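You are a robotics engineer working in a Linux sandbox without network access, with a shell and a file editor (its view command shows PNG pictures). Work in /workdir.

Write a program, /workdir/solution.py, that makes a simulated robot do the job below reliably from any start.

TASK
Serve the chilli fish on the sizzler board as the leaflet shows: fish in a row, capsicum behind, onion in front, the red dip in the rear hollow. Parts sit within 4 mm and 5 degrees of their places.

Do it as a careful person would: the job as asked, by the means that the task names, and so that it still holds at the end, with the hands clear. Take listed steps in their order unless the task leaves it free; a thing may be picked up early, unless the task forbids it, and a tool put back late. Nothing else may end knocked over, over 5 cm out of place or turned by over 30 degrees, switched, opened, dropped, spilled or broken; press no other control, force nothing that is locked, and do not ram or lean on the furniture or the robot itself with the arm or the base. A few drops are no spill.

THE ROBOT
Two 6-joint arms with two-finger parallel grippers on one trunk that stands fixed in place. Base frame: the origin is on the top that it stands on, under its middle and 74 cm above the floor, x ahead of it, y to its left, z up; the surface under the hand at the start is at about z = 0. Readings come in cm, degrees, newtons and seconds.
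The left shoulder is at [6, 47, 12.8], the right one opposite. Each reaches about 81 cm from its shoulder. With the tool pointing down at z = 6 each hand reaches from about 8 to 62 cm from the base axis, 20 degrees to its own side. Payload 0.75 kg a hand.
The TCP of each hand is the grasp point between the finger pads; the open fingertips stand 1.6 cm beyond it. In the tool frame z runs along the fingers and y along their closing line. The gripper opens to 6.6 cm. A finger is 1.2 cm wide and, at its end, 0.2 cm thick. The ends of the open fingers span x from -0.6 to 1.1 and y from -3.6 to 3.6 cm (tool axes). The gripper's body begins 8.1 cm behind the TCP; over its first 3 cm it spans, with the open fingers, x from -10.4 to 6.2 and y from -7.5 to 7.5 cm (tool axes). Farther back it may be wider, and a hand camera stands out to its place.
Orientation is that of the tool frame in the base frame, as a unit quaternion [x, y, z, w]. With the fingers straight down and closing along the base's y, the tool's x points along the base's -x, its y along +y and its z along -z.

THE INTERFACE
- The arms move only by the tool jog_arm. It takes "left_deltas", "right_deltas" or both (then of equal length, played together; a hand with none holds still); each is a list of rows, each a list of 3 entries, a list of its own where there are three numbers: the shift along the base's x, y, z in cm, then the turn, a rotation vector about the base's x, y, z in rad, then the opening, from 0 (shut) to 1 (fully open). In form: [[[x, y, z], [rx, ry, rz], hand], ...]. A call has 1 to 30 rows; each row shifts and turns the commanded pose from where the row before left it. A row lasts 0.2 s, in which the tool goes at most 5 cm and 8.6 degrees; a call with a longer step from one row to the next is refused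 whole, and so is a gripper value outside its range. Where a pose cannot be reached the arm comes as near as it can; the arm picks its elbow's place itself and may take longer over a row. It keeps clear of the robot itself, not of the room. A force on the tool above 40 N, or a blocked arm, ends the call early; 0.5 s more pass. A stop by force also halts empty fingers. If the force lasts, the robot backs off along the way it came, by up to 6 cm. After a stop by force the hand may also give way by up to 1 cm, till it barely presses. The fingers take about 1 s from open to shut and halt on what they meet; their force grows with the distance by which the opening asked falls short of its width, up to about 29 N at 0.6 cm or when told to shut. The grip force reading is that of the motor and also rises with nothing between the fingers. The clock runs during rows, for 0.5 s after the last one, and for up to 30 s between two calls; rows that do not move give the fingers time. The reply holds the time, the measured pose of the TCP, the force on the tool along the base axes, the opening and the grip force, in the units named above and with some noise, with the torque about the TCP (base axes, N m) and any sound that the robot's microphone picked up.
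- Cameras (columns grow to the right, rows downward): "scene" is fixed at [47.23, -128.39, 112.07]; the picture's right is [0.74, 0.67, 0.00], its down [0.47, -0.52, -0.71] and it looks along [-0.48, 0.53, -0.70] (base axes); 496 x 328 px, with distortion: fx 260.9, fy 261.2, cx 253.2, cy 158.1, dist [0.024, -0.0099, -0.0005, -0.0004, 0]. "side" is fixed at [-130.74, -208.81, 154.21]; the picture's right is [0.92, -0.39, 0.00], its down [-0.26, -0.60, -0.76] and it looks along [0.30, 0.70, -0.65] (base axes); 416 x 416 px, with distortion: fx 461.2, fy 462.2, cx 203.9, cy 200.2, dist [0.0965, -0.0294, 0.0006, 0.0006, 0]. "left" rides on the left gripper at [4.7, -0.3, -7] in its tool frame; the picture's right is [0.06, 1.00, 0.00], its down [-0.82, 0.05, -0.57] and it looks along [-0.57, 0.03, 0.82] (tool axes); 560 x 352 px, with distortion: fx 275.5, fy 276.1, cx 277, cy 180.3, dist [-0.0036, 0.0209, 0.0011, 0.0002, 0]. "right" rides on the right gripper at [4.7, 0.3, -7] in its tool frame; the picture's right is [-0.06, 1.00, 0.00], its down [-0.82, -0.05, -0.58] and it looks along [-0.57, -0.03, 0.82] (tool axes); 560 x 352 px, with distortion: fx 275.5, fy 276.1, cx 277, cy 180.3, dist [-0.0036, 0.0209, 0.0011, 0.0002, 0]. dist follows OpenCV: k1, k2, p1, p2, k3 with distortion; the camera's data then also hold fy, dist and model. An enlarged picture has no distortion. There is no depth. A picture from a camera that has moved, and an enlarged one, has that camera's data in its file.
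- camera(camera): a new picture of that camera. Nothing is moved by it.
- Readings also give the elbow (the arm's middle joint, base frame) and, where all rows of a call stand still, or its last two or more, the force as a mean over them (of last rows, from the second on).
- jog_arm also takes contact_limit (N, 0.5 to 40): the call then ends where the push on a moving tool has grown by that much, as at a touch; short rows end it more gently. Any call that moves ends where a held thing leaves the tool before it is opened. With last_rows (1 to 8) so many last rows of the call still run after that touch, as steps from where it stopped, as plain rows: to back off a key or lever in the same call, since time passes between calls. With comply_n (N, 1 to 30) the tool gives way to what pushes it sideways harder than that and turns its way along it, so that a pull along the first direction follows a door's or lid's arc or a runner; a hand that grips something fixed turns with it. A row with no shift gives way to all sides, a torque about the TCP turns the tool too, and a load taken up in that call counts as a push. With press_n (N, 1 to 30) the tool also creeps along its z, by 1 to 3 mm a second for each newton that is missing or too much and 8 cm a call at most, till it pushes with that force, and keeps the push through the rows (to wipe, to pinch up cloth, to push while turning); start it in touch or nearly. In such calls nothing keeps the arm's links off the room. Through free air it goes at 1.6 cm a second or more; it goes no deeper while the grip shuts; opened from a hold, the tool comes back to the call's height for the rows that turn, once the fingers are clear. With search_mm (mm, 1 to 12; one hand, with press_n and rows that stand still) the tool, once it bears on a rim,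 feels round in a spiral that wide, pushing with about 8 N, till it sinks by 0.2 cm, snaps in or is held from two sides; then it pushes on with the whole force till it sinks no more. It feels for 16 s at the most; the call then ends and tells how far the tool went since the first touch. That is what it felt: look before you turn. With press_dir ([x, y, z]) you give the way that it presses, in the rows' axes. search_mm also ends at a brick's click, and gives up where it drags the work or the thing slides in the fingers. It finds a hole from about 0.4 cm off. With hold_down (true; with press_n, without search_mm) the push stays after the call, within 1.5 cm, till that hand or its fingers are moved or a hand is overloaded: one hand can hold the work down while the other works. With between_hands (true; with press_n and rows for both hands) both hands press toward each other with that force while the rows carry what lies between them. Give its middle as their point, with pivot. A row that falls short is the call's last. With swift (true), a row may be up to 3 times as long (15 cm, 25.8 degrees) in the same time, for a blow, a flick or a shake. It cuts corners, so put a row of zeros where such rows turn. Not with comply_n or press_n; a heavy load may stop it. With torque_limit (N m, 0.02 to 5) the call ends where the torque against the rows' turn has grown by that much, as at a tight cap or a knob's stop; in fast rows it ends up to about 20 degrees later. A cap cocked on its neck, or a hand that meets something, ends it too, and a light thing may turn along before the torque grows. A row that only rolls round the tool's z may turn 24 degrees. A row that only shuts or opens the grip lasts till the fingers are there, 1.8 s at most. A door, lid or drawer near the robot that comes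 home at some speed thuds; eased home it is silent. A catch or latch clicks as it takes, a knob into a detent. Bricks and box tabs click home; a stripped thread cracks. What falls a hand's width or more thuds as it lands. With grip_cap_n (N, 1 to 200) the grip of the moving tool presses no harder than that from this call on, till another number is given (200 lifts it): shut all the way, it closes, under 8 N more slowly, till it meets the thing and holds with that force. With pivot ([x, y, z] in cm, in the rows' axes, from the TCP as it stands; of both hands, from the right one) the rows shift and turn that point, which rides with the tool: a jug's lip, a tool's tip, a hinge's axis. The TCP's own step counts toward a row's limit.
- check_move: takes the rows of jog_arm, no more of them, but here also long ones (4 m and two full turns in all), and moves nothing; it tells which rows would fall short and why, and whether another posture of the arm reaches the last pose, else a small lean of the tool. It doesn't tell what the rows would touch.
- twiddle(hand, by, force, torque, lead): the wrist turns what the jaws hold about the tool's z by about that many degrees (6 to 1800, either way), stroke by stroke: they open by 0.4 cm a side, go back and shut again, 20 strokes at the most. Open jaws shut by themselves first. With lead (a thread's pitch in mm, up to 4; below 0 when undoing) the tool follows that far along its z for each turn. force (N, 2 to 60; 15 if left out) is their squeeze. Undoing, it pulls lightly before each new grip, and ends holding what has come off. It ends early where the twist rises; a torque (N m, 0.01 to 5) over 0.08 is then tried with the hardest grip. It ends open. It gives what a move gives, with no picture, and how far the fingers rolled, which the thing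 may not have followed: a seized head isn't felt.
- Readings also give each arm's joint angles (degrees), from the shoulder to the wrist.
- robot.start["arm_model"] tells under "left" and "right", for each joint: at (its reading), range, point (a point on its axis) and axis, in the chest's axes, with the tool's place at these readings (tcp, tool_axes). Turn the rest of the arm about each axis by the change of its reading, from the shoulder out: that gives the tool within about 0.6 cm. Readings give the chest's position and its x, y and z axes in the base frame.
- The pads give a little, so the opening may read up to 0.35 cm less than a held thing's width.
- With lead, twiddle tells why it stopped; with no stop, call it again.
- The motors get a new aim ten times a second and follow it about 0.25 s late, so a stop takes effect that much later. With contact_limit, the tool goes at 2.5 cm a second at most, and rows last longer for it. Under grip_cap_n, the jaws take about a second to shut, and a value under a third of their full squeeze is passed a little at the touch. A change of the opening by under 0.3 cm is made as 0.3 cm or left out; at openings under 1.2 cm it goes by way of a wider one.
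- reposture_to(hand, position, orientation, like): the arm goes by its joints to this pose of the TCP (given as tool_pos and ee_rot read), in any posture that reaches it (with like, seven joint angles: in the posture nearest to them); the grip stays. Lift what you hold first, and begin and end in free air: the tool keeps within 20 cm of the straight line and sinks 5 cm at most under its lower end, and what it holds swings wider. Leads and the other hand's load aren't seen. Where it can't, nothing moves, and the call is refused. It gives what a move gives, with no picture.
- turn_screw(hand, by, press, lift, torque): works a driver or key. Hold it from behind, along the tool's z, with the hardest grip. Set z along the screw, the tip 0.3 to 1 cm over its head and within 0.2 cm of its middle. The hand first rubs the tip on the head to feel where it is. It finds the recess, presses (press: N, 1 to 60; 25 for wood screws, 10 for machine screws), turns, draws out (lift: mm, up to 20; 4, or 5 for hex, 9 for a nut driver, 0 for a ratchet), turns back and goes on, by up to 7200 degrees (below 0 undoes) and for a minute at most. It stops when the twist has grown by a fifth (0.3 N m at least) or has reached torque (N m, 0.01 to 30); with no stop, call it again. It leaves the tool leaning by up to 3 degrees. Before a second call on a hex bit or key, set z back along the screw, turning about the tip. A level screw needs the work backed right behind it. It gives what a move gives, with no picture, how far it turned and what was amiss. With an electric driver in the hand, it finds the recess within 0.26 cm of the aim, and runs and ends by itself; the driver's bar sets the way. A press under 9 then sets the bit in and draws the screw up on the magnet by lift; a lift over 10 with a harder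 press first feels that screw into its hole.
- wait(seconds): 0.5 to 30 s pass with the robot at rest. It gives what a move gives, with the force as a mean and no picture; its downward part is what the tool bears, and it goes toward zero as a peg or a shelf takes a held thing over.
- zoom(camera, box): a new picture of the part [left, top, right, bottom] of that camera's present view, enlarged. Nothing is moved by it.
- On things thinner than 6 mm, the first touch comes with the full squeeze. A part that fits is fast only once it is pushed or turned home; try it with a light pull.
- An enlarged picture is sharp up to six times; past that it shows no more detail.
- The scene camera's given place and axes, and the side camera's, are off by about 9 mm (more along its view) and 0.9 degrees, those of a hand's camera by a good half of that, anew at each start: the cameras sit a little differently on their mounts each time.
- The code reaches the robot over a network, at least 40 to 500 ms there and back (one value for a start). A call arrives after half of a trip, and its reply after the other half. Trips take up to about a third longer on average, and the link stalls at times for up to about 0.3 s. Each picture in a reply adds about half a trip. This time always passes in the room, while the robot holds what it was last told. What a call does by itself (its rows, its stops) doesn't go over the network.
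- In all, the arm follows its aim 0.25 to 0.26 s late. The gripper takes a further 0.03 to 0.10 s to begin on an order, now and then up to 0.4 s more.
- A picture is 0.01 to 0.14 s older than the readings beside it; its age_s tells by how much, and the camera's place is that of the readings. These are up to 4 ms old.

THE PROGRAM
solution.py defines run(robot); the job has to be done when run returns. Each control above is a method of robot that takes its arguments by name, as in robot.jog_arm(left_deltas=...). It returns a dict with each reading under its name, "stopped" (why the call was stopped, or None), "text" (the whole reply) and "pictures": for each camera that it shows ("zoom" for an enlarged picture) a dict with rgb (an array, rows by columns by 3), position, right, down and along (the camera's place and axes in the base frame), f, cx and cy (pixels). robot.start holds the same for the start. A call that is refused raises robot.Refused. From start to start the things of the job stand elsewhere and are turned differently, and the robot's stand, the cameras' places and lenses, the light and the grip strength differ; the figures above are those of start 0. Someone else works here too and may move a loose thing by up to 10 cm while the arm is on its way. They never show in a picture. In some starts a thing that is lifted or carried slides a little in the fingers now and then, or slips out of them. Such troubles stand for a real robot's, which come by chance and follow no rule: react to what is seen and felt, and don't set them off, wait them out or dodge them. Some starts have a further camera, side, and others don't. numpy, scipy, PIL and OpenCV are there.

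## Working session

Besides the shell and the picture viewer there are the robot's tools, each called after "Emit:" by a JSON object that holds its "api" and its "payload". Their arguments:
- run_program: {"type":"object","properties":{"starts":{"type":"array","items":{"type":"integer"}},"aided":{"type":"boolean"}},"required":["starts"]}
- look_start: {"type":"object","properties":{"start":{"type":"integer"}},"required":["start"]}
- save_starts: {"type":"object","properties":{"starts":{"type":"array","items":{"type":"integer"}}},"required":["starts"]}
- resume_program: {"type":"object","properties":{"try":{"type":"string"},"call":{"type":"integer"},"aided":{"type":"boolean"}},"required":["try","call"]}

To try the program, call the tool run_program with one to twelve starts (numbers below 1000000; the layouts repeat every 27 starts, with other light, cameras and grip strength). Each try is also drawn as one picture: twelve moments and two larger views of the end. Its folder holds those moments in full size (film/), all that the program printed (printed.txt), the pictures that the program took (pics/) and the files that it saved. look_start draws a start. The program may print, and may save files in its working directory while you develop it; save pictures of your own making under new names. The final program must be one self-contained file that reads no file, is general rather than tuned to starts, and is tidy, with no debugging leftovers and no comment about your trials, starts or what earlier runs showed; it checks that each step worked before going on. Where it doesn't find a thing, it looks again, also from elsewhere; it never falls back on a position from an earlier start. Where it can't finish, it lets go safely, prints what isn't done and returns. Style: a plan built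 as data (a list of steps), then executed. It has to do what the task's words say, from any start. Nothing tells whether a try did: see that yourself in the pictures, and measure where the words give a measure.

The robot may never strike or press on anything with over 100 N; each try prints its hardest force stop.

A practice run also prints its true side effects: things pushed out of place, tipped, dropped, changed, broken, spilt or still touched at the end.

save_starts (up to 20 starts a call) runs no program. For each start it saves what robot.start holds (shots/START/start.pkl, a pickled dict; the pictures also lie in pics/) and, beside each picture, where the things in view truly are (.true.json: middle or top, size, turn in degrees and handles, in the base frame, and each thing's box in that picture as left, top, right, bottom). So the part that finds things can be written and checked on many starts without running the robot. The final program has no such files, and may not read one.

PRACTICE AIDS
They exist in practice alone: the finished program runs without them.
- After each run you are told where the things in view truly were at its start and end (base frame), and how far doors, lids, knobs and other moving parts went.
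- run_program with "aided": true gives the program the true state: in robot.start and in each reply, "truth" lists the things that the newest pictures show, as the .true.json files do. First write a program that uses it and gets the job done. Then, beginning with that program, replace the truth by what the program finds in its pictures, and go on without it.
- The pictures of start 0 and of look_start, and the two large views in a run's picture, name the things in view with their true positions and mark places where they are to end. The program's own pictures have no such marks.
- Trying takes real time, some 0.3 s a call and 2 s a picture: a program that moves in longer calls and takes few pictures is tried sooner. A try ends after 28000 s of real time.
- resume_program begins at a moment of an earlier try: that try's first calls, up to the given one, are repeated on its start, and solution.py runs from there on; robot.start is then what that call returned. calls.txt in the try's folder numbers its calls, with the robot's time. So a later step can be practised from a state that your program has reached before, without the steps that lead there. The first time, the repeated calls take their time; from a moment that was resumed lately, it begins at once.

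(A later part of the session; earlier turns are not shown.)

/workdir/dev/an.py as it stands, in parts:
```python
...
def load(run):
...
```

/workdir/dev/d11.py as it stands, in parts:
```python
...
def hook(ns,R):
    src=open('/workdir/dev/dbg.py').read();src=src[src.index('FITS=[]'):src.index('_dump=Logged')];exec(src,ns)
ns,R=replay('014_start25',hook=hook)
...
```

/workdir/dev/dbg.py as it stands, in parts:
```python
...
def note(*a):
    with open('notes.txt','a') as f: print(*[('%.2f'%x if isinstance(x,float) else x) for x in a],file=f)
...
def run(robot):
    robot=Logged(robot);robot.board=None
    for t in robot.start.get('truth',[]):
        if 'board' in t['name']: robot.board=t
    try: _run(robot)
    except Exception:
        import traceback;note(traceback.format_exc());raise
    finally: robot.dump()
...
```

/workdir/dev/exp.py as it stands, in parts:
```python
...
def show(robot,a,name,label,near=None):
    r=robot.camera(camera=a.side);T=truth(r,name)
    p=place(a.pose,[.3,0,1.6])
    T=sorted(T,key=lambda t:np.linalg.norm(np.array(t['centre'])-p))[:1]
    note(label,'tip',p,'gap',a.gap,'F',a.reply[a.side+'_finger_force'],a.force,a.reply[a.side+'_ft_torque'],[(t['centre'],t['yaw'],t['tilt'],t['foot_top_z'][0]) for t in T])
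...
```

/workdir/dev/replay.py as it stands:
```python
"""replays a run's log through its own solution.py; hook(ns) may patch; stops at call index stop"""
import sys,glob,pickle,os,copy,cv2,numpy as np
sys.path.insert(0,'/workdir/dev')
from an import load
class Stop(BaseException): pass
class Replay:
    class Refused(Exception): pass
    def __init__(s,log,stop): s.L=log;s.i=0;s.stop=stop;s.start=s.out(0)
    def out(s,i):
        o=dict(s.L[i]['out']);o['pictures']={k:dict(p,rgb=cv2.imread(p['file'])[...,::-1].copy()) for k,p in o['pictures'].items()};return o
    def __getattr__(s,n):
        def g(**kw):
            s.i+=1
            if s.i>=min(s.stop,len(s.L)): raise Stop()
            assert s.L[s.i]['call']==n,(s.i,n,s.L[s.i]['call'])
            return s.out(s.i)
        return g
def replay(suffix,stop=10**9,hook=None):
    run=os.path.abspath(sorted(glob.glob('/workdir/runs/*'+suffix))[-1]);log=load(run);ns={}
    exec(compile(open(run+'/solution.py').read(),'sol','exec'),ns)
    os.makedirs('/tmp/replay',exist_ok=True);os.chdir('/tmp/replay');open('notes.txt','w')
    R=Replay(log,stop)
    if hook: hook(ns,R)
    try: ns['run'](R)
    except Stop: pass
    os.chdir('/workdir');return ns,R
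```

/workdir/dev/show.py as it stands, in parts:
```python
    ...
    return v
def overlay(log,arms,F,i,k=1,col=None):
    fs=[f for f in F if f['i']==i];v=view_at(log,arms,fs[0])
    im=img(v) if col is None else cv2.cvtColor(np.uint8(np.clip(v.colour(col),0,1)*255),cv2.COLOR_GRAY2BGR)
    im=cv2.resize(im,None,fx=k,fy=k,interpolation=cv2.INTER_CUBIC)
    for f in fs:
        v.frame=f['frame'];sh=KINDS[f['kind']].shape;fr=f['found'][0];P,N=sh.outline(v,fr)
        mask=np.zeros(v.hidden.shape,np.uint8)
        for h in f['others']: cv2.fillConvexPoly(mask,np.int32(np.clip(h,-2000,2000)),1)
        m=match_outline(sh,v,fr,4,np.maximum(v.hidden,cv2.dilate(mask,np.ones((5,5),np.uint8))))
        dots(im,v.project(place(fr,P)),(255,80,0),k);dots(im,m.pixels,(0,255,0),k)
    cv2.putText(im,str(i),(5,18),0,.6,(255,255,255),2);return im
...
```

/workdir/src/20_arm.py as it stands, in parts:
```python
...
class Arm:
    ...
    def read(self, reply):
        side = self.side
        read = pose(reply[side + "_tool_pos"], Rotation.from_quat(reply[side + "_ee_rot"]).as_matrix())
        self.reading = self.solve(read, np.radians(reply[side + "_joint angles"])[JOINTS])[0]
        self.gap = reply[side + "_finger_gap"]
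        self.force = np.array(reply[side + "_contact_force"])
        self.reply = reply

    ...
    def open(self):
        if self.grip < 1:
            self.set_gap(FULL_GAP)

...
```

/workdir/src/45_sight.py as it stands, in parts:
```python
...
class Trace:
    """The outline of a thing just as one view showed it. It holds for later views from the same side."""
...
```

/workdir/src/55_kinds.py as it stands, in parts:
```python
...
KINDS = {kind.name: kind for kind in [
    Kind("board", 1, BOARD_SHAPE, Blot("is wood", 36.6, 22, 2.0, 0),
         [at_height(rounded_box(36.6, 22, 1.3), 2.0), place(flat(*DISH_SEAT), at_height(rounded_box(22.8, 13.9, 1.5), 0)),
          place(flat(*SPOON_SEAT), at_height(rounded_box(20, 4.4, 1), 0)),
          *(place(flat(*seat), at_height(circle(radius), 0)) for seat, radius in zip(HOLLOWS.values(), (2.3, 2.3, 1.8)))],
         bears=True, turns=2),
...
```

```bash
cd /workdir; for d in runs/015*; do echo $d $(ls $d/pics | wc -l) $(wc -l < $d/notes.txt) $(stat -c %y $d/notes.txt | cut -c12-19) $(ls -t $d/pics | head -1) $(stat -c %y $d/pics/$(ls -t $d/pics | head -1)| cut -c12-19); cat $d/printed.txt | head -5; done; tail -5 runs/015_start25/notes.txt; ls -la --time-style=full-iso runs/014_start25 runs/014_start25/pics | head -20; ls -t --time-style=full-iso -l runs/014_start25/pics | head -3
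```

```text
runs/015_start1 60 31 05:02:38 000_left.json 00:00:00
runs/015_start16 62 33 05:02:38 000_left.json 00:00:00
runs/015_start18 64 39 05:02:38 000_left.json 00:00:00
runs/015_start25 68 45 04:19:28 000_left.json 00:00:00
runs/015_start26 60 2 04:18:46 000_left.json 00:00:00
runs/015_start7 60 30 05:02:44 000_left.json 00:00:00
runs/015_start8 60 32 05:02:44 000_left.json 00:00:00
runs/015_start9 62 33 05:02:38 000_left.json 00:00:00
   watch dish 0.97 48 0.12 [37.43 54.46  0.4 ] -0.4 TRUE-est [ 0.65  0.05 -0.  ] yaw -0.5 tilt 0 pic 61
   align tray 0.91 18 0.27 [-0.01 -0.04  0.    0.01 -0.   -0.1 ]
   watch dish 0.97 41 0.12 [37.42 54.46  0.4 ] -0.3 TRUE-est [ 0.67  0.06 -0.  ] yaw -0.6 tilt 0 pic 63
  at Room(opening=0.7, keep=0.35, cost=0.0) [-0.14 -0.05 -0.1  -0.    0.01 -0.01] [-0.3  0.7  4.4]
  shut 0.38 0.70 26.60
runs/014_start25:
total 7264
drwxr-xr-x  4 agent agent    4096 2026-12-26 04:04:59.428866665 +0000 .
drwxr-xr-x 32 agent agent    4096 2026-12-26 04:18:11.004900053 +0000 ..
-rw-r--r--  1 agent agent   19980 1970-01-01 00:00:00.000000000 +0000 calls.txt
drwxr-xr-x  2 agent agent    4096 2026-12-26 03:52:45.488835709 +0000 film
-rw-r--r--  1 agent agent 1393549 1970-01-01 00:00:00.000000000 +0000 film.png
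-rw-r--r--  1 agent agent 1280707 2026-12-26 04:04:59.456866666 +0000 fits.pkl
-rw-r--r--  1 agent agent 4560909 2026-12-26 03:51:55.864833616 +0000 log.pkl
-rw-r--r--  1 agent agent   55599 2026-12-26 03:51:55.792833613 +0000 notes.txt
drwxr-xr-x  2 agent agent   20480 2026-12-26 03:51:50.716391627 +0000 pics
-rw-r--r--  1 agent agent      19 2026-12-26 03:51:55.792833613 +0000 printed.txt
-rw-r--r--  1 agent agent   76218 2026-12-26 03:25:35.413304603 +0000 solution.py

runs/014_start25/pics:
total 86464
drwxr-xr-x 2 agent agent  20480 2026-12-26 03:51:50.716391627 +0000 .
drwxr-xr-x 4 agent agent   4096 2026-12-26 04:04:59.428866665 +0000 ..
-rw-r--r-- 1 agent agent    271 1970-01-01 00:00:00.000000000 +0000 000_left.json
-rw-r--r-- 1 agent agent 300629 1970-01-01 00:00:00.000000000 +0000 000_left.png
total 86440
-rw-r--r-- 1 agent agent    271 1970-01-01 00:00:00.000000000 +0000 000_left.json
-rw-r--r-- 1 agent agent 300629 1970-01-01 00:00:00.000000000 +0000 000_left.png
```

```bash
cd /workdir; cat >> dev/replay.py <<'E'
class Loose(Replay):
    """moves give the state at the next picture"""
    def __getattr__(s,n):
        def g(**kw):
            j=s.i+1
            while j<len(s.L) and s.L[j]['call']!='camera': j+=1
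            if j>=min(s.stop,len(s.L)): raise Stop()
            if n=='camera': s.i=j;return s.out(j)
            return dict(s.L[j]['state'],pictures={})
        return g
E
sed -i 's/import Replay,/import Loose as Replay,/' dev/e1.py; python3 dev/e1.py 2>&1 | head -40
```

```text
loaded peak 136 MB now 136 MB cpu 2 s
calibrated peak 215 MB now 216 MB cpu 12 s
dish peak 215 MB now 216 MB cpu 12 s
fish peak 215 MB now 216 MB cpu 13 s
capsicum peak 215 MB now 216 MB cpu 14 s
onion peak 215 MB now 216 MB cpu 14 s
spoon peak 215 MB now 216 MB cpu 14 s
mount left 1.00
mount right 1.00
board [35.88 16.81] -88.89 [0.99 1.   1.   1.   0.78 0.49 1.03 1.   0.   0.71 0.   0.   1.   0.99 0.85 0.92 0.91 1.   1.   0.97 1.   0.94 0.66 1.   0.88] [ 0.39 -0.11 -0.1  -0.47 -0.8  -1.09] [-1.46 -0.34  0.12  1.78  2.19  0.42]
find board 0.62 [35.6 16.8] 0.85
find tray 0.77 [37.6 51.2] 0.78
find tray 0.58 [ 37.2 -16. ] 0.70
find tray 0.32 [36.4 25.6] 0.07
find tray 0.50 [ 40.4 -19.2] 0.50
find tray 0.36 [34.4 54.4] 0.49
find tray 0.32 [39.2 22.4] 0.05
find dish 0.91 [37.6 54.8] 0.95
find chilli dip 0.80 [47.2 43.2] 0.80
find soy dip 0.75 [38.4 43.2] 0.68
find capsicum 0.77 [46.4 -8. ] 0.81
find capsicum 0.65 [ 46.  -29.2] 0.85
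find capsicum 0.33 [30.4 66. ] 0.00
find onion 0.92 [ 47.2 -15.2] 0.73
find onion 0.86 [ 40.8 -16.8] 0.69
find onion 0.33 [30.4 66. ] 0.00
find fish 0.91 [26.8 -8.4] 0.78
find fish 0.90 [ 26.8 -14.8] 0.72
find fish 0.89 [39.6 -9.6] 0.79
find fish 0.88 [ 34.  -15.2] 0.73
find fish 0.86 [ 26.8 -24. ] 0.83
find lime 0.93 [28.8 43.2] 0.89
find lime 0.45 [29.6 57.2] 0.11
find spoon 0.88 [ 36.4 -23.6] 0.83
SURVEY, missing []
```

Emit:
{"api": "run_program", "payload": {"starts": [25,1,8,9,16,7], "aided": true}}

```text
start 25: the program crashed; ended at 184 s after 101 calls; force stops 0; side effects: sz fish is still touched; picture: runs/016_start25/film.png
truly, at the start (base frame, cm): wooden sizzler board middle [35.7, 17.0, 1.0], turned -88.0 degrees; black sizzler dish middle [37.3, 54.8, 1.4], turned 0.0 degrees; glazed chilli fish piece middle [27.0, -8.3, 1.6], turned -10.0 degrees; glazed chilli fish piece middle [27.2, -14.7, 1.6], turned 15.0 degrees; glazed chilli fish piece middle [27.4, -24.0, 1.6], turned -64.0 degrees; glazed chilli fish piece middle [39.9, -9.3, 1.6], turned 93.0 degrees; glazed chilli fish piece middle [34.5, -15.0, 1.6], turned -5.0 degrees; capsicum chunk middle [46.8, -7.5, 1.3], turned 38.0 degrees; capsicum chunk middle [46.6, -28.6, 0.9], turned -173.0 degrees; red onion chunk middle [41.2, -16.3, 1.3], turned 51.0 degrees; red onion chunk middle [47.5, -14.5, 1.3], turned -100.0 degrees; glass of chilli dip middle [47.0, 43.3, 2.1], turned -90.0 degrees; glass of soy dip middle [38.0, 43.3, 2.1], turned -90.0 degrees; lime half middle [28.7, 43.4, 1.5], turned -90.0 degrees; black handled serving spoon middle [42.0, -23.3, 1.1], turned -180.0 degrees; white food tray middle [37.5, -15.5, 0.7], turned -90.0 degrees
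truly, at the end (base frame, cm): wooden sizzler board middle [35.7, 17.0, 1.0], turned -88.0 degrees; black sizzler dish middle [38.2, 21.4, 2.4], turned -88.0 degrees; glazed chilli fish piece middle [26.9, -8.3, 3.1], turned -10.0 degrees; glazed chilli fish piece middle [27.2, -14.7, 1.6], turned 15.0 degrees; glazed chilli fish piece middle [27.4, -24.0, 1.6], turned -64.0 degrees; glazed chilli fish piece middle [39.9, -9.3, 1.6], turned 93.0 degrees; glazed chilli fish piece middle [34.5, -15.0, 1.6], turned -5.0 degrees; capsicum chunk middle [46.8, -7.5, 1.3], turned 38.0 degrees; capsicum chunk middle [46.6, -28.6, 0.9], turned -173.0 degrees; red onion chunk middle [41.2, -16.3, 1.3], turned 51.0 degrees; red onion chunk middle [47.5, -14.5, 1.3], turned -100.0 degrees; glass of chilli dip middle [47.0, 43.3, 2.1], turned -90.0 degrees; glass of soy dip middle [38.0, 43.3, 2.1], turned -90.0 degrees; lime half middle [28.7, 43.4, 1.5], turned -90.0 degrees; black handled serving spoon middle [42.0, -23.3, 1.1], turned -180.0 degrees; white food tray middle [37.5, -15.5, 0.7], turned -90.0 degrees
Traceback (most recent call last):
  File "solution.py", line 1667, in run
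    _run2(robot);FINAL.append(1)
    ~~~~~^^^^^^^
  File "solution.py", line 1631, in run
    try: _run(robot)
         ~~~~^^^^^^^
  File "solution.py", line 1585, in run
    stage()
    ~~~~~^^
  File "solution.py", line 1583, in <lambda>
    for stage in (lambda: waiter.work(PLAN), waiter.leave):
                          ~~~~~~~~~~~^^^^^^
  File "solution.py", line 1555, in work
    self.go_through(plan, slack)
    ~~~~~~~~~~~~~~~^^^^^^^^^^^^^
  File "solution.py", line 1541, in go_through
    self.serve(steps[0], slack)
    ~~~~~~~~~~^^^^^^^^^^^^^^^^^
  File "solution.py", line 1528, in serve
    self.pick(leg.arm, thing, leg.grip)
    ~~~~~~~~~^^^^^^^^^^^^^^^^^^^^^^^^^^
  File "solution.py", line 1453, in pick
    self.load.measure(arm.look())
    ~~~~~~~~~~~~~~~~~^^^^^^^^^^^^
  File "solution.py", line 1243, in measure
    fits.append(fit(self.shape, [view], guess, sigma, 0.7, (), self.grip.pinch))
                ~~~^^^^^^^^^^^^^^^^^^^^^^^^^^^^^^^^^^^^^^^^^^^^^^^^^^^^^^^^^^^^
  File "solution.py", line 1640, in fit
    v=views[0];FITS.append(dict(i=len(v.arm.robot.log)-1,kind=[k for k in KINDS if KINDS[k].shape is shape][0],guess=guess,sigma=sigma,reach=reach,others=[np.float32(cv2.convexHull(np.float32(v.project(o)))) for o in others if v.local(o)[:,2].min()>1],pivot=pivot,found=tuple(r),frame=v.frame,tool=v.tool,mount=v.arm.mount))
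                                                              ~~~~~~~~~~~~~~~~~~~~~~~~~~~~~~~~~~~~~~~~~~~~~^^^
IndexError: list index out of range

start 1: the program crashed; ended at 165 s after 101 calls; force stops 0; side effects: sz fish is still touched; picture: runs/016_start1/film.png
truly, at the start (base frame, cm): wooden sizzler board middle [33.7, 3.3, 1.0], turned -92.0 degrees; black sizzler dish middle [38.5, 41.8, 1.4], turned 0.0 degrees; glazed chilli fish piece middle [28.0, -24.4, 1.6], turned -10.0 degrees; glazed chilli fish piece middle [28.2, -30.8, 1.6], turned 15.0 degrees; glazed chilli fish piece middle [28.0, -37.4, 1.6], turned -20.0 degrees; glazed chilli fish piece middle [35.3, -24.6, 1.6], turned 10.0 degrees; glazed chilli fish piece middle [35.5, -31.1, 1.6], turned -5.0 degrees; capsicum chunk middle [43.3, -34.2, 1.3], turned 178.0 degrees; capsicum chunk middle [49.3, -33.6, 1.3], turned 43.0 degrees; red onion chunk middle [49.8, -22.0, 1.3], turned -57.0 degrees; red onion chunk middle [47.1, -28.7, 1.3], turned -179.0 degrees; glass of chilli dip middle [48.3, 30.3, 2.1], turned -90.0 degrees; glass of soy dip middle [39.3, 30.3, 2.1], turned -90.0 degrees; lime half middle [30.0, 30.3, 1.5], turned -90.0 degrees; black handled serving spoon middle [43.1, -39.4, 1.1], turned -180.0 degrees; white food tray middle [38.5, -31.6, 0.7], turned -90.0 degrees
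truly, at the end (base frame, cm): wooden sizzler board middle [33.7, 3.2, 1.0], turned -92.0 degrees; black sizzler dish middle [36.4, 7.8, 2.4], turned -92.0 degrees; glazed chilli fish piece middle [28.0, -24.4, 1.6], turned -10.0 degrees; glazed chilli fish piece middle [28.2, -30.8, 1.6], turned 15.0 degrees; glazed chilli fish piece middle [28.0, -37.4, 1.6], turned -20.0 degrees; glazed chilli fish piece middle [35.1, -24.6, 3.0], turned 11.0 degrees; glazed chilli fish piece middle [35.5, -31.1, 1.6], turned -5.0 degrees; capsicum chunk middle [49.3, -33.6, 1.3], turned 43.0 degrees; red onion chunk middle [49.8, -22.0, 1.3], turned -57.0 degrees; glass of chilli dip middle [48.3, 30.3, 2.1], turned -90.0 degrees; glass of soy dip middle [39.2, 30.3, 2.1], turned -90.0 degrees; lime half middle [30.0, 30.3, 1.5], turned -90.0 degrees; black handled serving spoon middle [43.1, -39.4, 1.1], turned -180.0 degrees; white food tray middle [38.5, -31.6, 0.7], turned -90.0 degrees; grey serving tray middle [38.5, 38.2, 0.7], turned -90.0 degrees; yellow napkin middle [36.1, -56.0, 0.6], its own corners [[28.6, -55.8, 0.1], [18.4, -65.4, 0.2], [37.1, -49.8, 0.2], [55.5, -49.3, 0.9]], 54% lying open
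Traceback (most recent call last):
  File "solution.py", line 1667, in run
    _run2(robot);FINAL.append(1)
    ~~~~~^^^^^^^
  File "solution.py", line 1631, in run
    try: _run(robot)
         ~~~~^^^^^^^
  File "solution.py", line 1585, in run
    stage()
    ~~~~~^^
  File "solution.py", line 1583, in <lambda>
    for stage in (lambda: waiter.work(PLAN), waiter.leave):
                          ~~~~~~~~~~~^^^^^^
  File "solution.py", line 1555, in work
    self.go_through(plan, slack)
    ~~~~~~~~~~~~~~~^^^^^^^^^^^^^
  File "solution.py", line 1541, in go_through
    self.serve(steps[0], slack)
    ~~~~~~~~~~^^^^^^^^^^^^^^^^^
  File "solution.py", line 1528, in serve
    self.pick(leg.arm, thing, leg.grip)
    ~~~~~~~~~^^^^^^^^^^^^^^^^^^^^^^^^^^
  File "solution.py", line 1453, in pick
    self.load.measure(arm.look())
    ~~~~~~~~~~~~~~~~~^^^^^^^^^^^^
  File "solution.py", line 1243, in measure
    fits.append(fit(self.shape, [view], guess, sigma, 0.7, (), self.grip.pinch))
                ~~~^^^^^^^^^^^^^^^^^^^^^^^^^^^^^^^^^^^^^^^^^^^^^^^^^^^^^^^^^^^^
  File "solution.py", line 1640, in fit
    v=views[0];FITS.append(dict(i=len(v.arm.robot.log)-1,kind=[k for k in KINDS if KINDS[k].shape is shape][0],guess=guess,sigma=sigma,reach=reach,others=[np.float32(cv2.convexHull(np.float32(v.project(o)))) for o in others if v.local(o)[:,2].min()>1],pivot=pivot,found=tuple(r),frame=v.frame,tool=v.tool,mount=v.arm.mount))
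                                                              ~~~~~~~~~~~~~~~~~~~~~~~~~~~~~~~~~~~~~~~~~~~~~^^^
IndexError: list index out of range

start 8: the program crashed; ended at 162 s after 97 calls; force stops 0; side effects: sz fish is still touched; picture: runs/016_start8/film.png
truly, at the start (base frame, cm): wooden sizzler board middle [30.1, -2.9, 1.0], turned -92.0 degrees; black sizzler dish middle [33.6, 38.7, 1.4], turned -10.0 degrees; glazed chilli fish piece middle [22.0, -28.3, 1.6], turned -10.0 degrees; glazed chilli fish piece middle [22.2, -34.7, 1.6], turned 15.0 degrees; glazed chilli fish piece middle [22.0, -41.3, 1.6], turned -20.0 degrees; glazed chilli fish piece middle [29.3, -28.5, 1.6], turned 10.0 degrees; glazed chilli fish piece middle [29.5, -35.0, 1.6], turned -5.0 degrees; capsicum chunk middle [42.9, -35.5, 1.3], turned 78.0 degrees; capsicum chunk middle [33.5, -49.2, 0.9], turned -109.0 degrees; red onion chunk middle [35.3, -25.4, 1.3], turned -151.0 degrees; red onion chunk middle [36.9, -35.2, 1.3], turned 178.0 degrees; glass of chilli dip middle [41.2, 25.6, 2.1], turned -100.0 degrees; glass of soy dip middle [32.4, 27.2, 2.1], turned -100.0 degrees; lime half middle [23.2, 28.8, 1.5], turned -100.0 degrees; black handled serving spoon middle [37.0, -43.3, 1.1], turned -180.0 degrees; white food tray middle [32.5, -35.5, 0.7], turned -90.0 degrees
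truly, at the end (base frame, cm): wooden sizzler board middle [30.1, -2.9, 1.0], turned -92.0 degrees; black sizzler dish middle [33.2, 1.5, 2.7], turned -93.0 degrees; glazed chilli fish piece middle [22.0, -28.3, 1.6], turned -10.0 degrees; glazed chilli fish piece middle [22.2, -34.7, 1.6], turned 15.0 degrees; glazed chilli fish piece middle [22.0, -41.3, 1.6], turned -20.0 degrees; glazed chilli fish piece middle [29.2, -28.5, 3.1], turned 10.0 degrees; glazed chilli fish piece middle [29.5, -35.0, 1.6], turned -5.0 degrees; capsicum chunk middle [42.9, -35.5, 1.3], turned 78.0 degrees; capsicum chunk middle [33.5, -49.2, 0.9], turned -109.0 degrees; red onion chunk middle [35.3, -25.4, 1.3], turned -151.0 degrees; red onion chunk middle [36.9, -35.2, 1.3], turned 178.0 degrees; glass of chilli dip middle [41.3, 25.6, 2.1], turned -100.0 degrees; glass of soy dip middle [32.4, 27.2, 2.1], turned -100.0 degrees; lime half middle [23.2, 28.8, 1.5], turned -100.0 degrees; black handled serving spoon middle [37.0, -43.3, 1.1], turned -180.0 degrees; white food tray middle [32.5, -35.5, 0.7], turned -90.0 degrees
Traceback (most recent call last):
  File "solution.py", line 1667, in run
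    _run2(robot);FINAL.append(1)
    ~~~~~^^^^^^^
  File "solution.py", line 1631, in run
    try: _run(robot)
         ~~~~^^^^^^^
  File "solution.py", line 1585, in run
    stage()
    ~~~~~^^
  File "solution.py", line 1583, in <lambda>
    for stage in (lambda: waiter.work(PLAN), waiter.leave):
                          ~~~~~~~~~~~^^^^^^
  File "solution.py", line 1555, in work
    self.go_through(plan, slack)
    ~~~~~~~~~~~~~~~^^^^^^^^^^^^^
  File "solution.py", line 1541, in go_through
    self.serve(steps[0], slack)
    ~~~~~~~~~~^^^^^^^^^^^^^^^^^
  File "solution.py", line 1528, in serve
    self.pick(leg.arm, thing, leg.grip)
    ~~~~~~~~~^^^^^^^^^^^^^^^^^^^^^^^^^^
  File "solution.py", line 1453, in pick
    self.load.measure(arm.look())
    ~~~~~~~~~~~~~~~~~^^^^^^^^^^^^
  File "solution.py", line 1243, in measure
    fits.append(fit(self.shape, [view], guess, sigma, 0.7, (), self.grip.pinch))
                ~~~^^^^^^^^^^^^^^^^^^^^^^^^^^^^^^^^^^^^^^^^^^^^^^^^^^^^^^^^^^^^
  File "solution.py", line 1640, in fit
    v=views[0];FITS.append(dict(i=len(v.arm.robot.log)-1,kind=[k for k in KINDS if KINDS[k].shape is shape][0],guess=guess,sigma=sigma,reach=reach,others=[np.float32(cv2.convexHull(np.float32(v.project(o)))) for o in others if v.local(o)[:,2].min()>1],pivot=pivot,found=tuple(r),frame=v.frame,tool=v.tool,mount=v.arm.mount))
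                                                              ~~~~~~~~~~~~~~~~~~~~~~~~~~~~~~~~~~~~~~~~~~~~~^^^
IndexError: list index out of range

start 9: the program crashed; ended at 209 s after 103 calls; force stops 0; side effects: sz fish is still touched; picture: runs/016_start9/film.png
truly, at the start (base frame, cm): wooden sizzler board middle [35.2, 3.7, 1.0], turned -85.0 degrees; black sizzler dish middle [38.6, 45.0, 1.4], turned -11.0 degrees; glazed chilli fish piece middle [38.8, -37.2, 1.6], turned 37.0 degrees; glazed chilli fish piece middle [27.2, -29.7, 1.6], turned 15.0 degrees; glazed chilli fish piece middle [27.8, -21.0, 1.6], turned 15.0 degrees; glazed chilli fish piece middle [34.3, -23.5, 1.6], turned 10.0 degrees; glazed chilli fish piece middle [34.5, -30.0, 1.6], turned -5.0 degrees; capsicum chunk middle [42.3, -21.2, 1.3], turned 125.0 degrees; red onion chunk middle [42.4, -29.9, 1.3], turned 134.0 degrees; red onion chunk middle [47.5, -29.5, 1.3], turned -100.0 degrees; glass of chilli dip middle [46.1, 31.8, 2.1], turned -101.0 degrees; glass of soy dip middle [37.2, 33.5, 2.1], turned -101.0 degrees; lime half middle [28.1, 35.3, 1.5], turned -101.0 degrees; black handled serving spoon middle [47.7, -43.7, 0.7], turned 179.0 degrees; white food tray middle [37.5, -30.5, 0.7], turned -90.0 degrees; sizzler leaflet middle [62.2, 4.0, 13.3], turned -90.0 degrees
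truly, at the end (base frame, cm): wooden sizzler board middle [35.2, 3.7, 1.0], turned -85.0 degrees; black sizzler dish middle [37.7, 8.4, 2.7], turned -86.0 degrees; glazed chilli fish piece middle [38.8, -37.2, 1.6], turned 37.0 degrees; glazed chilli fish piece middle [27.2, -29.7, 1.6], turned 15.0 degrees; glazed chilli fish piece middle [27.7, -21.1, 3.1], turned 15.0 degrees; glazed chilli fish piece middle [34.3, -23.5, 1.6], turned 10.0 degrees; glazed chilli fish piece middle [34.5, -30.0, 1.6], turned -5.0 degrees; capsicum chunk middle [42.3, -21.2, 1.3], turned 125.0 degrees; glass of chilli dip middle [46.1, 31.8, 2.1], turned -101.0 degrees; glass of soy dip middle [37.2, 33.5, 2.1], turned -101.0 degrees; lime half middle [28.1, 35.3, 1.5], turned -101.0 degrees; black handled serving spoon middle [47.7, -43.7, 0.7], turned 179.0 degrees; white food tray middle [37.5, -30.5, 0.7], turned -90.0 degrees; grey serving tray middle [37.9, 41.5, 0.7], turned -101.0 degrees; yellow napkin middle [36.1, -56.0, 0.6], its own corners [[28.6, -55.8, 0.1], [18.4, -65.4, 0.2], [37.1, -49.8, 0.2], [55.5, -49.3, 0.9]], 54% lying open; sizzler leaflet middle [62.2, 4.0, 13.3], turned -90.0 degrees
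Traceback (most recent call last):
  File "solution.py", line 1667, in run
    _run2(robot);FINAL.append(1)
    ~~~~~^^^^^^^
  File "solution.py", line 1631, in run
    try: _run(robot)
         ~~~~^^^^^^^
  File "solution.py", line 1585, in run
    stage()
    ~~~~~^^
  File "solution.py", line 1583, in <lambda>
    for stage in (lambda: waiter.work(PLAN), waiter.leave):
                          ~~~~~~~~~~~^^^^^^
  File "solution.py", line 1555, in work
    self.go_through(plan, slack)
    ~~~~~~~~~~~~~~~^^^^^^^^^^^^^
  File "solution.py", line 1541, in go_through
    self.serve(steps[0], slack)
    ~~~~~~~~~~^^^^^^^^^^^^^^^^^
  File "solution.py", line 1528, in serve
    self.pick(leg.arm, thing, leg.grip)
    ~~~~~~~~~^^^^^^^^^^^^^^^^^^^^^^^^^^
  File "solution.py", line 1453, in pick
    self.load.measure(arm.look())
    ~~~~~~~~~~~~~~~~~^^^^^^^^^^^^
  File "solution.py", line 1243, in measure
    fits.append(fit(self.shape, [view], guess, sigma, 0.7, (), self.grip.pinch))
                ~~~^^^^^^^^^^^^^^^^^^^^^^^^^^^^^^^^^^^^^^^^^^^^^^^^^^^^^^^^^^^^
  File "solution.py", line 1640, in fit
    v=views[0];FITS.append(dict(i=len(v.arm.robot.log)-1,kind=[k for k in KINDS if KINDS[k].shape is shape][0],guess=guess,sigma=sigma,reach=reach,others=[np.float32(cv2.convexHull(np.float32(v.project(o)))) for o in others if v.local(o)[:,2].min()>1],pivot=pivot,found=tuple(r),frame=v.frame,tool=v.tool,mount=v.arm.mount))
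                                                              ~~~~~~~~~~~~~~~~~~~~~~~~~~~~~~~~~~~~~~~~~~~~~^^^
IndexError: list index out of range

start 16: the program crashed; ended at 522 s after 257 calls; force stops 0; side effects: sz fish is still touched; picture: runs/016_start16/film.png
truly, at the start (base frame, cm): wooden sizzler board middle [33.8, 3.0, 1.0], turned -97.0 degrees; black sizzler dish middle [37.5, 40.1, 1.4], turned 0.0 degrees; glazed chilli fish piece middle [26.7, -21.3, 1.6], turned 93.0 degrees; glazed chilli fish piece middle [26.5, -28.9, 1.6], turned 20.0 degrees; glazed chilli fish piece middle [27.0, -36.3, 1.6], turned -20.0 degrees; glazed chilli fish piece middle [38.9, -21.4, 1.6], turned -52.0 degrees; glazed chilli fish piece middle [34.5, -30.0, 1.6], turned -5.0 degrees; capsicum chunk middle [46.6, -20.8, 1.3], turned 121.0 degrees; capsicum chunk middle [41.0, -29.5, 1.3], turned -100.0 degrees; red onion chunk middle [46.1, -28.6, 1.3], turned 107.0 degrees; red onion chunk middle [45.8, -44.1, 0.9], turned -22.0 degrees; glass of chilli dip middle [47.3, 28.6, 2.1], turned -90.0 degrees; glass of soy dip middle [38.3, 28.6, 2.1], turned -90.0 degrees; lime half middle [29.0, 28.6, 1.5], turned -90.0 degrees; black handled serving spoon middle [42.0, -38.3, 1.1], turned -180.0 degrees; white food tray middle [37.5, -30.5, 0.7], turned -90.0 degrees
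truly, at the end (base frame, cm): wooden sizzler board middle [33.8, 3.0, 1.0], turned -97.0 degrees; black sizzler dish middle [37.0, 7.1, 2.5], turned -98.0 degrees; glazed chilli fish piece middle [26.7, -21.3, 1.6], turned 93.0 degrees; glazed chilli fish piece middle [26.5, -28.9, 1.6], turned 20.0 degrees; glazed chilli fish piece middle [27.0, -36.3, 1.6], turned -20.0 degrees; glazed chilli fish piece middle [38.9, -21.4, 1.6], turned -52.0 degrees; glazed chilli fish piece middle [34.5, -30.0, 3.0], turned -5.0 degrees; capsicum chunk middle [46.6, -20.8, 1.3], turned 121.0 degrees; capsicum chunk middle [41.0, -29.5, 1.3], turned -100.0 degrees; red onion chunk middle [46.1, -28.6, 1.3], turned 107.0 degrees; glass of chilli dip middle [47.3, 28.6, 2.1], turned -90.0 degrees; glass of soy dip middle [38.3, 28.6, 2.1], turned -90.0 degrees; lime half middle [29.0, 28.6, 1.5], turned -90.0 degrees; black handled serving spoon middle [42.0, -38.3, 1.1], turned -180.0 degrees; white food tray middle [37.5, -30.5, 0.7], turned -90.0 degrees; grey serving tray middle [37.5, 36.5, 0.7], turned -90.0 degrees
Traceback (most recent call last):
  File "solution.py", line 1667, in run
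    _run2(robot);FINAL.append(1)
    ~~~~~^^^^^^^
  File "solution.py", line 1631, in run
    try: _run(robot)
         ~~~~^^^^^^^
  File "solution.py", line 1585, in run
    stage()
    ~~~~~^^
  File "solution.py", line 1583, in <lambda>
    for stage in (lambda: waiter.work(PLAN), waiter.leave):
                          ~~~~~~~~~~~^^^^^^
  File "solution.py", line 1555, in work
    self.go_through(plan, slack)
    ~~~~~~~~~~~~~~~^^^^^^^^^^^^^
  File "solution.py", line 1541, in go_through
    self.serve(steps[0], slack)
    ~~~~~~~~~~^^^^^^^^^^^^^^^^^
  File "solution.py", line 1528, in serve
    self.pick(leg.arm, thing, leg.grip)
    ~~~~~~~~~^^^^^^^^^^^^^^^^^^^^^^^^^^
  File "solution.py", line 1453, in pick
    self.load.measure(arm.look())
    ~~~~~~~~~~~~~~~~~^^^^^^^^^^^^
  File "solution.py", line 1243, in measure
    fits.append(fit(self.shape, [view], guess, sigma, 0.7, (), self.grip.pinch))
                ~~~^^^^^^^^^^^^^^^^^^^^^^^^^^^^^^^^^^^^^^^^^^^^^^^^^^^^^^^^^^^^
  File "solution.py", line 1640, in fit
    v=views[0];FITS.append(dict(i=len(v.arm.robot.log)-1,kind=[k for k in KINDS if KINDS[k].shape is shape][0],guess=guess,sigma=sigma,reach=reach,others=[np.float32(cv2.convexHull(np.float32(v.project(o)))) for o in others if v.local(o)[:,2].min()>1],pivot=pivot,found=tuple(r),frame=v.frame,tool=v.tool,mount=v.arm.mount))
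                                                              ~~~~~~~~~~~~~~~~~~~~~~~~~~~~~~~~~~~~~~~~~~~~~^^^
IndexError: list index out of range

start 7: the program crashed; ended at 376 s after 185 calls; force stops 0; side effects: sz fish is still touched; picture: runs/016_start7/film.png
truly, at the start (base frame, cm): wooden sizzler board middle [35.9, -1.6, 1.0], turned -92.0 degrees; black sizzler dish middle [36.6, 36.8, 1.4], turned 1.0 degrees; glazed chilli fish piece middle [27.1, -26.0, 1.6], turned -50.0 degrees; glazed chilli fish piece middle [27.2, -34.7, 1.6], turned 15.0 degrees; glazed chilli fish piece middle [27.3, -44.6, 1.6], turned 166.0 degrees; glazed chilli fish piece middle [34.3, -28.5, 1.6], turned 10.0 degrees; glazed chilli fish piece middle [33.5, -37.6, 1.6], turned 83.0 degrees; capsicum chunk middle [40.7, -31.2, 1.3], turned 8.0 degrees; capsicum chunk middle [42.7, -49.1, 0.9], turned -116.0 degrees; red onion chunk middle [49.4, -31.1, 1.3], turned 59.0 degrees; red onion chunk middle [49.7, -38.2, 1.3], turned -15.0 degrees; glass of chilli dip middle [46.6, 25.5, 2.1], turned -89.0 degrees; glass of soy dip middle [37.6, 25.3, 2.1], turned -89.0 degrees; black handled serving spoon middle [42.0, -43.3, 1.1], turned -180.0 degrees; white food tray middle [37.5, -35.5, 0.7], turned -90.0 degrees; sizzler leaflet middle [64.1, 1.1, 13.3], turned -91.0 degrees
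truly, at the end (base frame, cm): wooden sizzler board middle [35.9, -1.6, 1.0], turned -92.0 degrees; black sizzler dish middle [38.9, 3.0, 2.7], turned -94.0 degrees; glazed chilli fish piece middle [27.1, -26.0, 1.6], turned -50.0 degrees; glazed chilli fish piece middle [27.2, -34.7, 1.6], turned 15.0 degrees; glazed chilli fish piece middle [27.3, -44.6, 1.6], turned 166.0 degrees; glazed chilli fish piece middle [34.1, -28.4, 3.2], turned 12.0 degrees; glazed chilli fish piece middle [33.5, -37.6, 1.6], turned 83.0 degrees; capsicum chunk middle [40.7, -31.2, 1.3], turned 8.0 degrees; capsicum chunk middle [42.7, -49.1, 0.9], turned -116.0 degrees; red onion chunk middle [49.4, -31.1, 1.3], turned 59.0 degrees; red onion chunk middle [49.7, -38.2, 1.3], turned -15.0 degrees; glass of chilli dip middle [46.6, 25.5, 2.1], turned -89.0 degrees; glass of soy dip middle [37.6, 25.3, 2.1], turned -89.0 degrees; lime half middle [28.3, 25.2, 1.5], turned -89.0 degrees; black handled serving spoon middle [42.0, -43.3, 1.1], turned -180.0 degrees; white food tray middle [37.5, -35.5, 0.7], turned -90.0 degrees
Traceback (most recent call last):
  File "solution.py", line 1667, in run
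    _run2(robot);FINAL.append(1)
    ~~~~~^^^^^^^
  File "solution.py", line 1631, in run
    try: _run(robot)
         ~~~~^^^^^^^
  File "solution.py", line 1585, in run
    stage()
    ~~~~~^^
  File "solution.py", line 1583, in <lambda>
    for stage in (lambda: waiter.work(PLAN), waiter.leave):
                          ~~~~~~~~~~~^^^^^^
  File "solution.py", line 1555, in work
    self.go_through(plan, slack)
    ~~~~~~~~~~~~~~~^^^^^^^^^^^^^
  File "solution.py", line 1541, in go_through
    self.serve(steps[0], slack)
    ~~~~~~~~~~^^^^^^^^^^^^^^^^^
  File "solution.py", line 1528, in serve
    self.pick(leg.arm, thing, leg.grip)
    ~~~~~~~~~^^^^^^^^^^^^^^^^^^^^^^^^^^
  File "solution.py", line 1453, in pick
    self.load.measure(arm.look())
    ~~~~~~~~~~~~~~~~~^^^^^^^^^^^^
  File "solution.py", line 1243, in measure
    fits.append(fit(self.shape, [view], guess, sigma, 0.7, (), self.grip.pinch))
                ~~~^^^^^^^^^^^^^^^^^^^^^^^^^^^^^^^^^^^^^^^^^^^^^^^^^^^^^^^^^^^^
  File "solution.py", line 1640, in fit
    v=views[0];FITS.append(dict(i=len(v.arm.robot.log)-1,kind=[k for k in KINDS if KINDS[k].shape is shape][0],guess=guess,sigma=sigma,reach=reach,others=[np.float32(cv2.convexHull(np.float32(v.project(o)))) for o in others if v.local(o)[:,2].min()>1],pivot=pivot,found=tuple(r),frame=v.frame,tool=v.tool,mount=v.arm.mount))
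                                                              ~~~~~~~~~~~~~~~~~~~~~~~~~~~~~~~~~~~~~~~~~~~~~^^^
IndexError: list index out of range
```

```bash
cd /workdir; python3 - <<'E'
s=open('dev/dbg.py').read()
s=s.replace("kind=[k for k in KINDS if KINDS[k].shape is shape][0],","kind=[k for k in KINDS if KINDS[k].shape.colour==shape.colour and (KINDS[k].shape is shape or isinstance(shape,Trace))][0],trace=(shape.points,shape.normals) if isinstance(shape,Trace) else None,")
s=s.replace("note(traceback.format_exc());raise","note('CRASH',traceback.format_exc());print('CRASH',traceback.format_exc()[-200:])")
open('dev/dbg.py','w').write(s)
s=open('dev/show.py').read()
s=s.replace("sh=KINDS[f['kind']].shape;","sh=shape_of(f);").replace("def overlay(","""def shape_of(f):
    sh=KINDS[f['kind']].shape
    if f.get('trace'): t=Trace.__new__(Trace);t.points,t.normals=f['trace'];t.colour=sh.colour;return t
    return sh
def overlay(""")
open('dev/show.py','w').write(s)
E
for n in 25 1 8 9 16 7; do echo == $n; grep -E '^(CHECK|LEG|TROUBLE|GO|SURV)' runs/016_start$n/notes.txt | cut -c1-140; done; sed -n '/CHECK dish 0/,/CHECK fish/p' runs/016_start8/notes.txt | cut -c1-150
```

```text
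== 25
SURVEY, missing []
CHECK dish 0 33.28 88.4 t=87 far
LEG left [0.   6.75 1.3 ] 0.70 tip 0.59 lean 0 cost 6.2 [37.6  54.55] -> [38.39 21.28  1.4 ] -88
CHECK dish 1 0.11 0.1 t=149 (0.2 0.1 0.0|0|0)
CHECK fish 0 39.69 11.0 t=160 far
LEG left [0.  0.2 1.3] 4.55 tip 0.81 lean 20 cost 6.0 [26.77 -8.63] -> [38.18 29.38  1.85] 1
== 1
SURVEY, missing []
CHECK dish 0 34.06 91.8 t=83 far
LEG left [0.   6.75 1.3 ] 0.70 tip 0.73 lean 14 cost 7.3 [38.38 41.5 ] -> [36.49  7.49  1.4 ] -91
CHECK dish 1 0.11 0.1 t=135 (-0.2 -0.1 0.0|0|0)
CHECK fish 0 40.77 11.9 t=141 far
LEG right [0.  0.2 1.3] 4.55 tip 0.60 lean 0 cost 10.4 [ 35.18 -24.94] -> [25.8  -5.91  2.  ] 58
== 8
SURVEY, missing []
CHECK dish 0 37.06 82.0 t=86 far
LEG left [0.   6.75 1.3 ] 0.70 tip 0.78 lean 18 cost 7.8 [33.36 38.76] -> [32.77  1.7   1.4 ] -92
CHECK dish 1 0.17 0.5 t=137 (-0.0 0.3 0.0|-1|3)
CHECK fish 0 38.76 11.9 t=144 far
LEG right [0.  0.2 1.3] 4.55 tip 0.90 lean 29 cost 7.4 [ 28.88 -28.47] -> [33.2  10.05  1.85] -2
== 9
SURVEY, missing []
CHECK dish 0 36.56 73.5 t=106 far
LEG left [0.   6.75 1.3 ] 0.70 tip 0.73 lean 14 cost 7.0 [39.03 44.93] -> [37.58  8.4   1.4 ] -85
CHECK dish 1 0.17 1.2 t=172 (0.0 0.3 0.0|-1|3)
CHECK fish 0 39.09 10.7 t=179 far
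LEG right [0.  0.2 1.3] 4.55 tip 0.60 lean 0 cost 10.9 [ 27.64 -21.32] -> [28.51 -6.14  2.  ] 64
== 16
SURVEY, missing []
CHECK dish 0 32.88 97.3 t=108 far
LEG left [0.   6.75 1.3 ] 0.70 tip 0.66 lean -9 cost 9.7 [37.21 40.04] -> [36.79  7.17  1.4 ] -96
CHECK dish 1 0.25 0.9 t=157 (0.0 0.1 0.0|-1|0)
LEG left [ 0.   -6.75  1.3 ] 0.70 tip 0.59 lean 0 cost 6.2 [36.99  7.02] -> [36.79  7.17  1.4 ] -96
TROUBLE dish the board is not where it was
SURVEY, missing []
CHECK dish 0 0.25 0.9 t=236 (0.0 0.1 0.0|-1|0)
LEG left [ 0.   -6.75  1.3 ] 0.70 tip 0.73 lean 14 cost 7.4 [36.93  7.  ] -> [36.73  7.14  1.4 ] -96
TROUBLE dish the board is not where it was
SURVEY, missing []
CHECK dish 0 0.25 0.9 t=316 (0.0 0.1 0.0|-1|0)
LEG left [ 0.   -6.75  1.3 ] 0.70 tip 0.78 lean 18 cost 8.1 [36.93  7.  ] -> [36.73  7.15  1.4 ] -96
TROUBLE dish the board is not where it was
SURVEY, missing []
CHECK dish 0 0.24 0.9 t=395 (0.0 0.1 0.0|-1|0)
LEG left [0.   6.75 1.3 ] 0.70 tip 0.76 lean 19 cost 9.3 [36.93  7.01] -> [36.73  7.15  1.4 ] -96
TROUBLE dish the fingers do not get down beside the dish
SURVEY, missing []
CHECK dish 0 0.25 0.9 t=482 (0.0 0.1 0.0|-1|0)
CHECK fish 0 45.35 2.9 t=489 far
LEG right [0.  0.2 1.3] 4.55 tip 0.60 lean 0 cost 10.3 [ 34.2  -30.07] -> [24.9  -5.25  2.  ] 53
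== 7
SURVEY, missing []
CHECK dish 0 33.97 93.7 t=106 far
LEG left [0.   6.75 1.3 ] 0.70 tip 0.83 lean 23 cost 11.2 [36.35 36.83] -> [38.66  2.94  1.4 ] -92
GO FAILED 64 [ 0.   -0.48 -1.55  0.2  -0.11  0.06] [35.7  43.72  2.49] [-1.5  1.1  1.3] 0.7337858307205438 [ -6.21  -9.22 146.56  45.44  25.
TROUBLE dish a pose is out of the left arm's reach
SURVEY, missing []
CHECK dish 0 33.99 93.8 t=192 far
LEG left [0.   6.75 1.3 ] 0.70 tip 0.76 lean -19 cost 13.6 [36.29 36.82] -> [38.62  2.9   1.4 ] -92
TROUBLE dish the dish is not where it was
SURVEY, missing []
CHECK dish 0 34.06 93.8 t=272 far
LEG left [0.   6.75 1.3 ] 0.70 tip 0.83 lean 23 cost 13.6 [36.29 36.9 ] -> [38.61  2.91  1.4 ] -92
CHECK dish 1 0.14 0.2 t=345 (-0.2 0.2 0.0|-2|2)
CHECK fish 0 40.07 11.8 t=352 far
LEG right [ 0.  -0.2  1.3] 4.55 tip 0.90 lean 29 cost 9.6 [ 34.14 -28.55] -> [38.86 11.23  1.85] -2
CHECK dish 0 37.06 82.0 t=86 far
LEG left [0.   6.75 1.3 ] 0.70 tip 0.78 lean 18 cost 7.8 [33.36 38.76] -> [32.77  1.7   1.4 ] -92
   align tray 0.98 70 0.14 [ 0.03 -0.03  0.07 -0.11  0.05  0.1 ]
   watch dish 0.99 61 0.07 [33.28 38.7   0.4 ] -10.1 TRUE-est [ 0.24  0.19 -0.  ] yaw 0.1 tilt 0 pic 60
   align tray 0.90 17 0.30 [ 0.    0.   -0.   -0.   -0.02 -0.12]
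   watch dish 0.99 53 0.07 [33.26 38.72  0.4 ] -10.0 TRUE-est [ 0.27  0.17 -0.  ] yaw 0.0 tilt 0 pic 63
   align tray 0.59 11 0.30 [-0.   -0.01  0.    0.    0.01  0.08]
   watch dish 0.98 45 0.07 [33.24 38.72  0.4 ] -10.0 TRUE-est [ 0.29  0.17 -0.  ] yaw 0.0 tilt 0 pic 66
  at Room(opening=0.7, keep=0.35, cost=0.0) [-0.08  0.1  -0.06  0.    0.    0.  ] [-2.9  0.9 10.7]
  shut 0.38 0.70 26.90
   feel 3 0.99 32 0.09 [-0.01 -0.14  0.05  9.85 -1.73  0.88] tilt 10.4 gap 0.45 TRUE-est [ 0.38  0.07 -0.08] yaw -0.0 tilt 10 pic 69
   align board 0.92 31 0.30 [ 0.19 -0.01  0.03 -0.01  0.15  0.07]
   feel 1 1.00 31 0.09 [ -0.17  -0.02   0.06  -0.44 -10.48   1.39] tilt 10.7 gap 0.45 TRUE-est [ 0.24 -0.13 -0.15] yaw 0.0 tilt 10 pic 72
  put over [ 0.05 -0.19 -3.03 -0.5   0.15 -1.03] 2.49
   align board 0.92 34 0.30 [-0.    0.    0.01 -0.    0.06 -0.01]
   feel 1 1.00 31 0.09 [ -0.17  -0.02   0.06  -0.72 -10.52   1.52] tilt 10.6 gap 0.45 TRUE-est [ 0.24 -0.04 -0.14] yaw -0.6 tilt 10 pic 74
  put near [-0.01 -0.01 -3.36 -0.26 -0.23  0.27] 2.51
   align board 0.92 34 0.30 [-0.01  0.   -0.   -0.01 -0.02  0.02]
   feel 1 1.00 31 0.09 [ -0.17  -0.02   0.06  -0.71 -10.52   1.59] tilt 10.6 gap 0.45 TRUE-est [ 0.24 -0.1  -0.07] yaw 0.0 tilt 10 pic 76
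  put down [-0.   -0.01 -3.31 -0.09 -0.19 -0.04] 2.51
  set [-0.01  0.13 -0.78  0.76  0.01 -0.41] [-1.9  2.7  3.9]
   align board 0.53 54 0.09 [ 0.38 -0.26  0.11  0.93 -0.27 -0.41]
   watch dish 0.97 104 0.04 [32.84  1.86  1.4 ] -92.6 TRUE-est [ 0.27 -0.17  0.3 ] yaw -0.5 tilt 3 pic 84
CHECK dish 1 0.17 0.5 t=137 (-0.0 0.3 0.0|-1|3)
   align tray 1.00 82 0.08 [-0.08  0.04  0.11 -0.45 -0.    0.42]
   watch fish 0.86 45 0.03 [ 28.88 -28.47   0.4 ] 9.3 TRUE-est [ 0.32  0.16 -0.03] yaw 0.7 tilt 0 pic 87
CHECK fish 0 38.76 11.9 t=144 far
```

```bash
cd /workdir; python3 dev/show.py 016_start8 72 76 84 66 2>&1 | tail -3
```

```text
(no output)
```

View /workdir/pics/m.png

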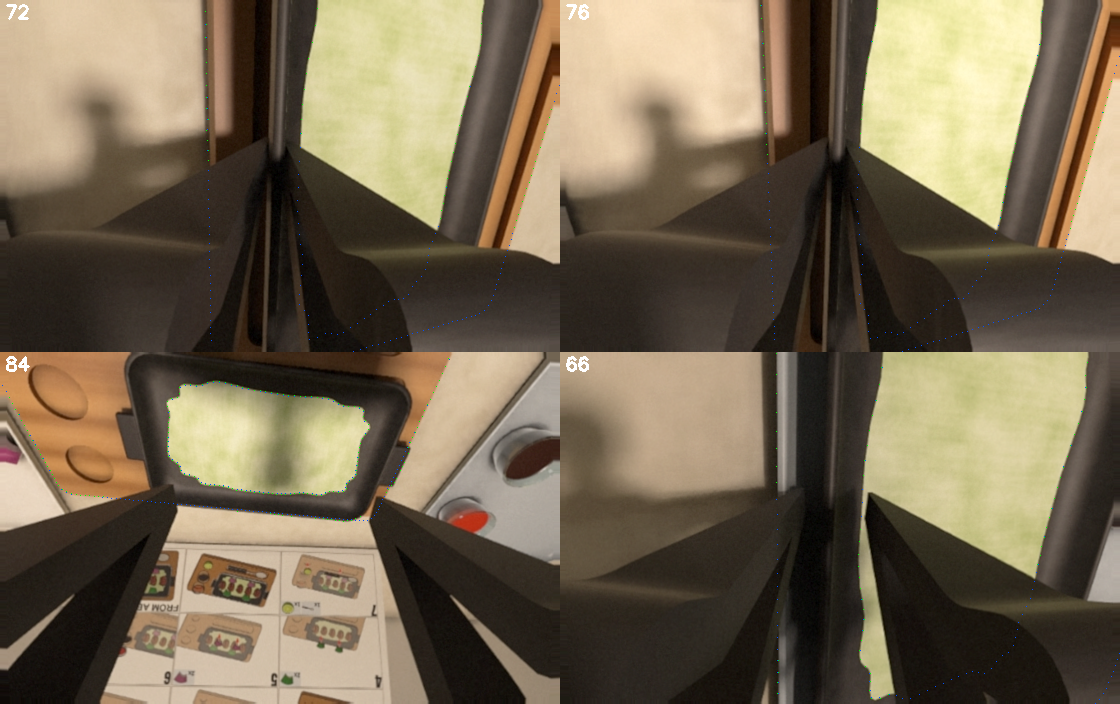

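```bash
cd /workdir; ls start0/pics shots | head -20; cat start0/pics/000_left.json | head -c 600; echo; python3 - <<'E'
import json,glob
f=sorted(glob.glob('/workdir/shots/0/pics/*left*true*'))[0];d=json.load(open(f));print(str(d)[:700])
E
ls *.md notes* 2>/dev/null; ls pics | head -30
```

```text
shots:
0
1
10
11
12
13
14
15
16
17
18
19
2
20
21
22
23
24
25
{"position": [28.12, 13.16, 28.51], "right": [-0.0567, 0.9983, 0.0097], "down": [0.8209, 0.0411, 0.5696], "along": [0.5683, 0.0403, -0.8218], "f": 275.5, "cx": 277.0, "cy": 180.3, "fy": 276.1, "dist": [-0.0036, 0.0209, 0.0011, 0.0002, 0], "model": "radial", "age_s": 0.091}
{'time_s': 0.0, 'things': [{'name': 'wooden sizzler board', 'centre': [36.5, 14.7, 1.0], 'size': [36.6, 22.0, 2.0], 'yaw': -90.0, 'tilt': 0, 'foot_top_z': [0.0, 2.0], 'box': [50, -4, 512, 213]}, {'name': 'black sizzler dish', 'centre': [37.8, 53.8, 1.4], 'size': [26.6, 14.5, 2.0], 'yaw': 4.0, 'tilt': 0, 'foot_top_z': [0.4, 2.4], 'box': [534, 155, 573, 226]}, {'name': 'glazed chilli fish piece', 'centre': [26.7, -15.5, 1.6], 'size': [4.6, 3.1, 2.4], 'yaw': -8.0, 'tilt': 0, 'foot_top_z': [0.4, 2.9]}, {'name': 'glazed chilli fish piece', 'centre': [27.1, -21.9, 1.6], 'size': [4.6, 3.1, 2.4], 'yaw': 17.0, 'tilt': 0, 'foot_top_z': [0.4, 2.9]}, {'name': 'glazed chilli fish piece', 'centre': [28.7,
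la.png
lb.png
leaf_st.png
leaflet.png
m.png
m1.png
m2.png
m3.png
```

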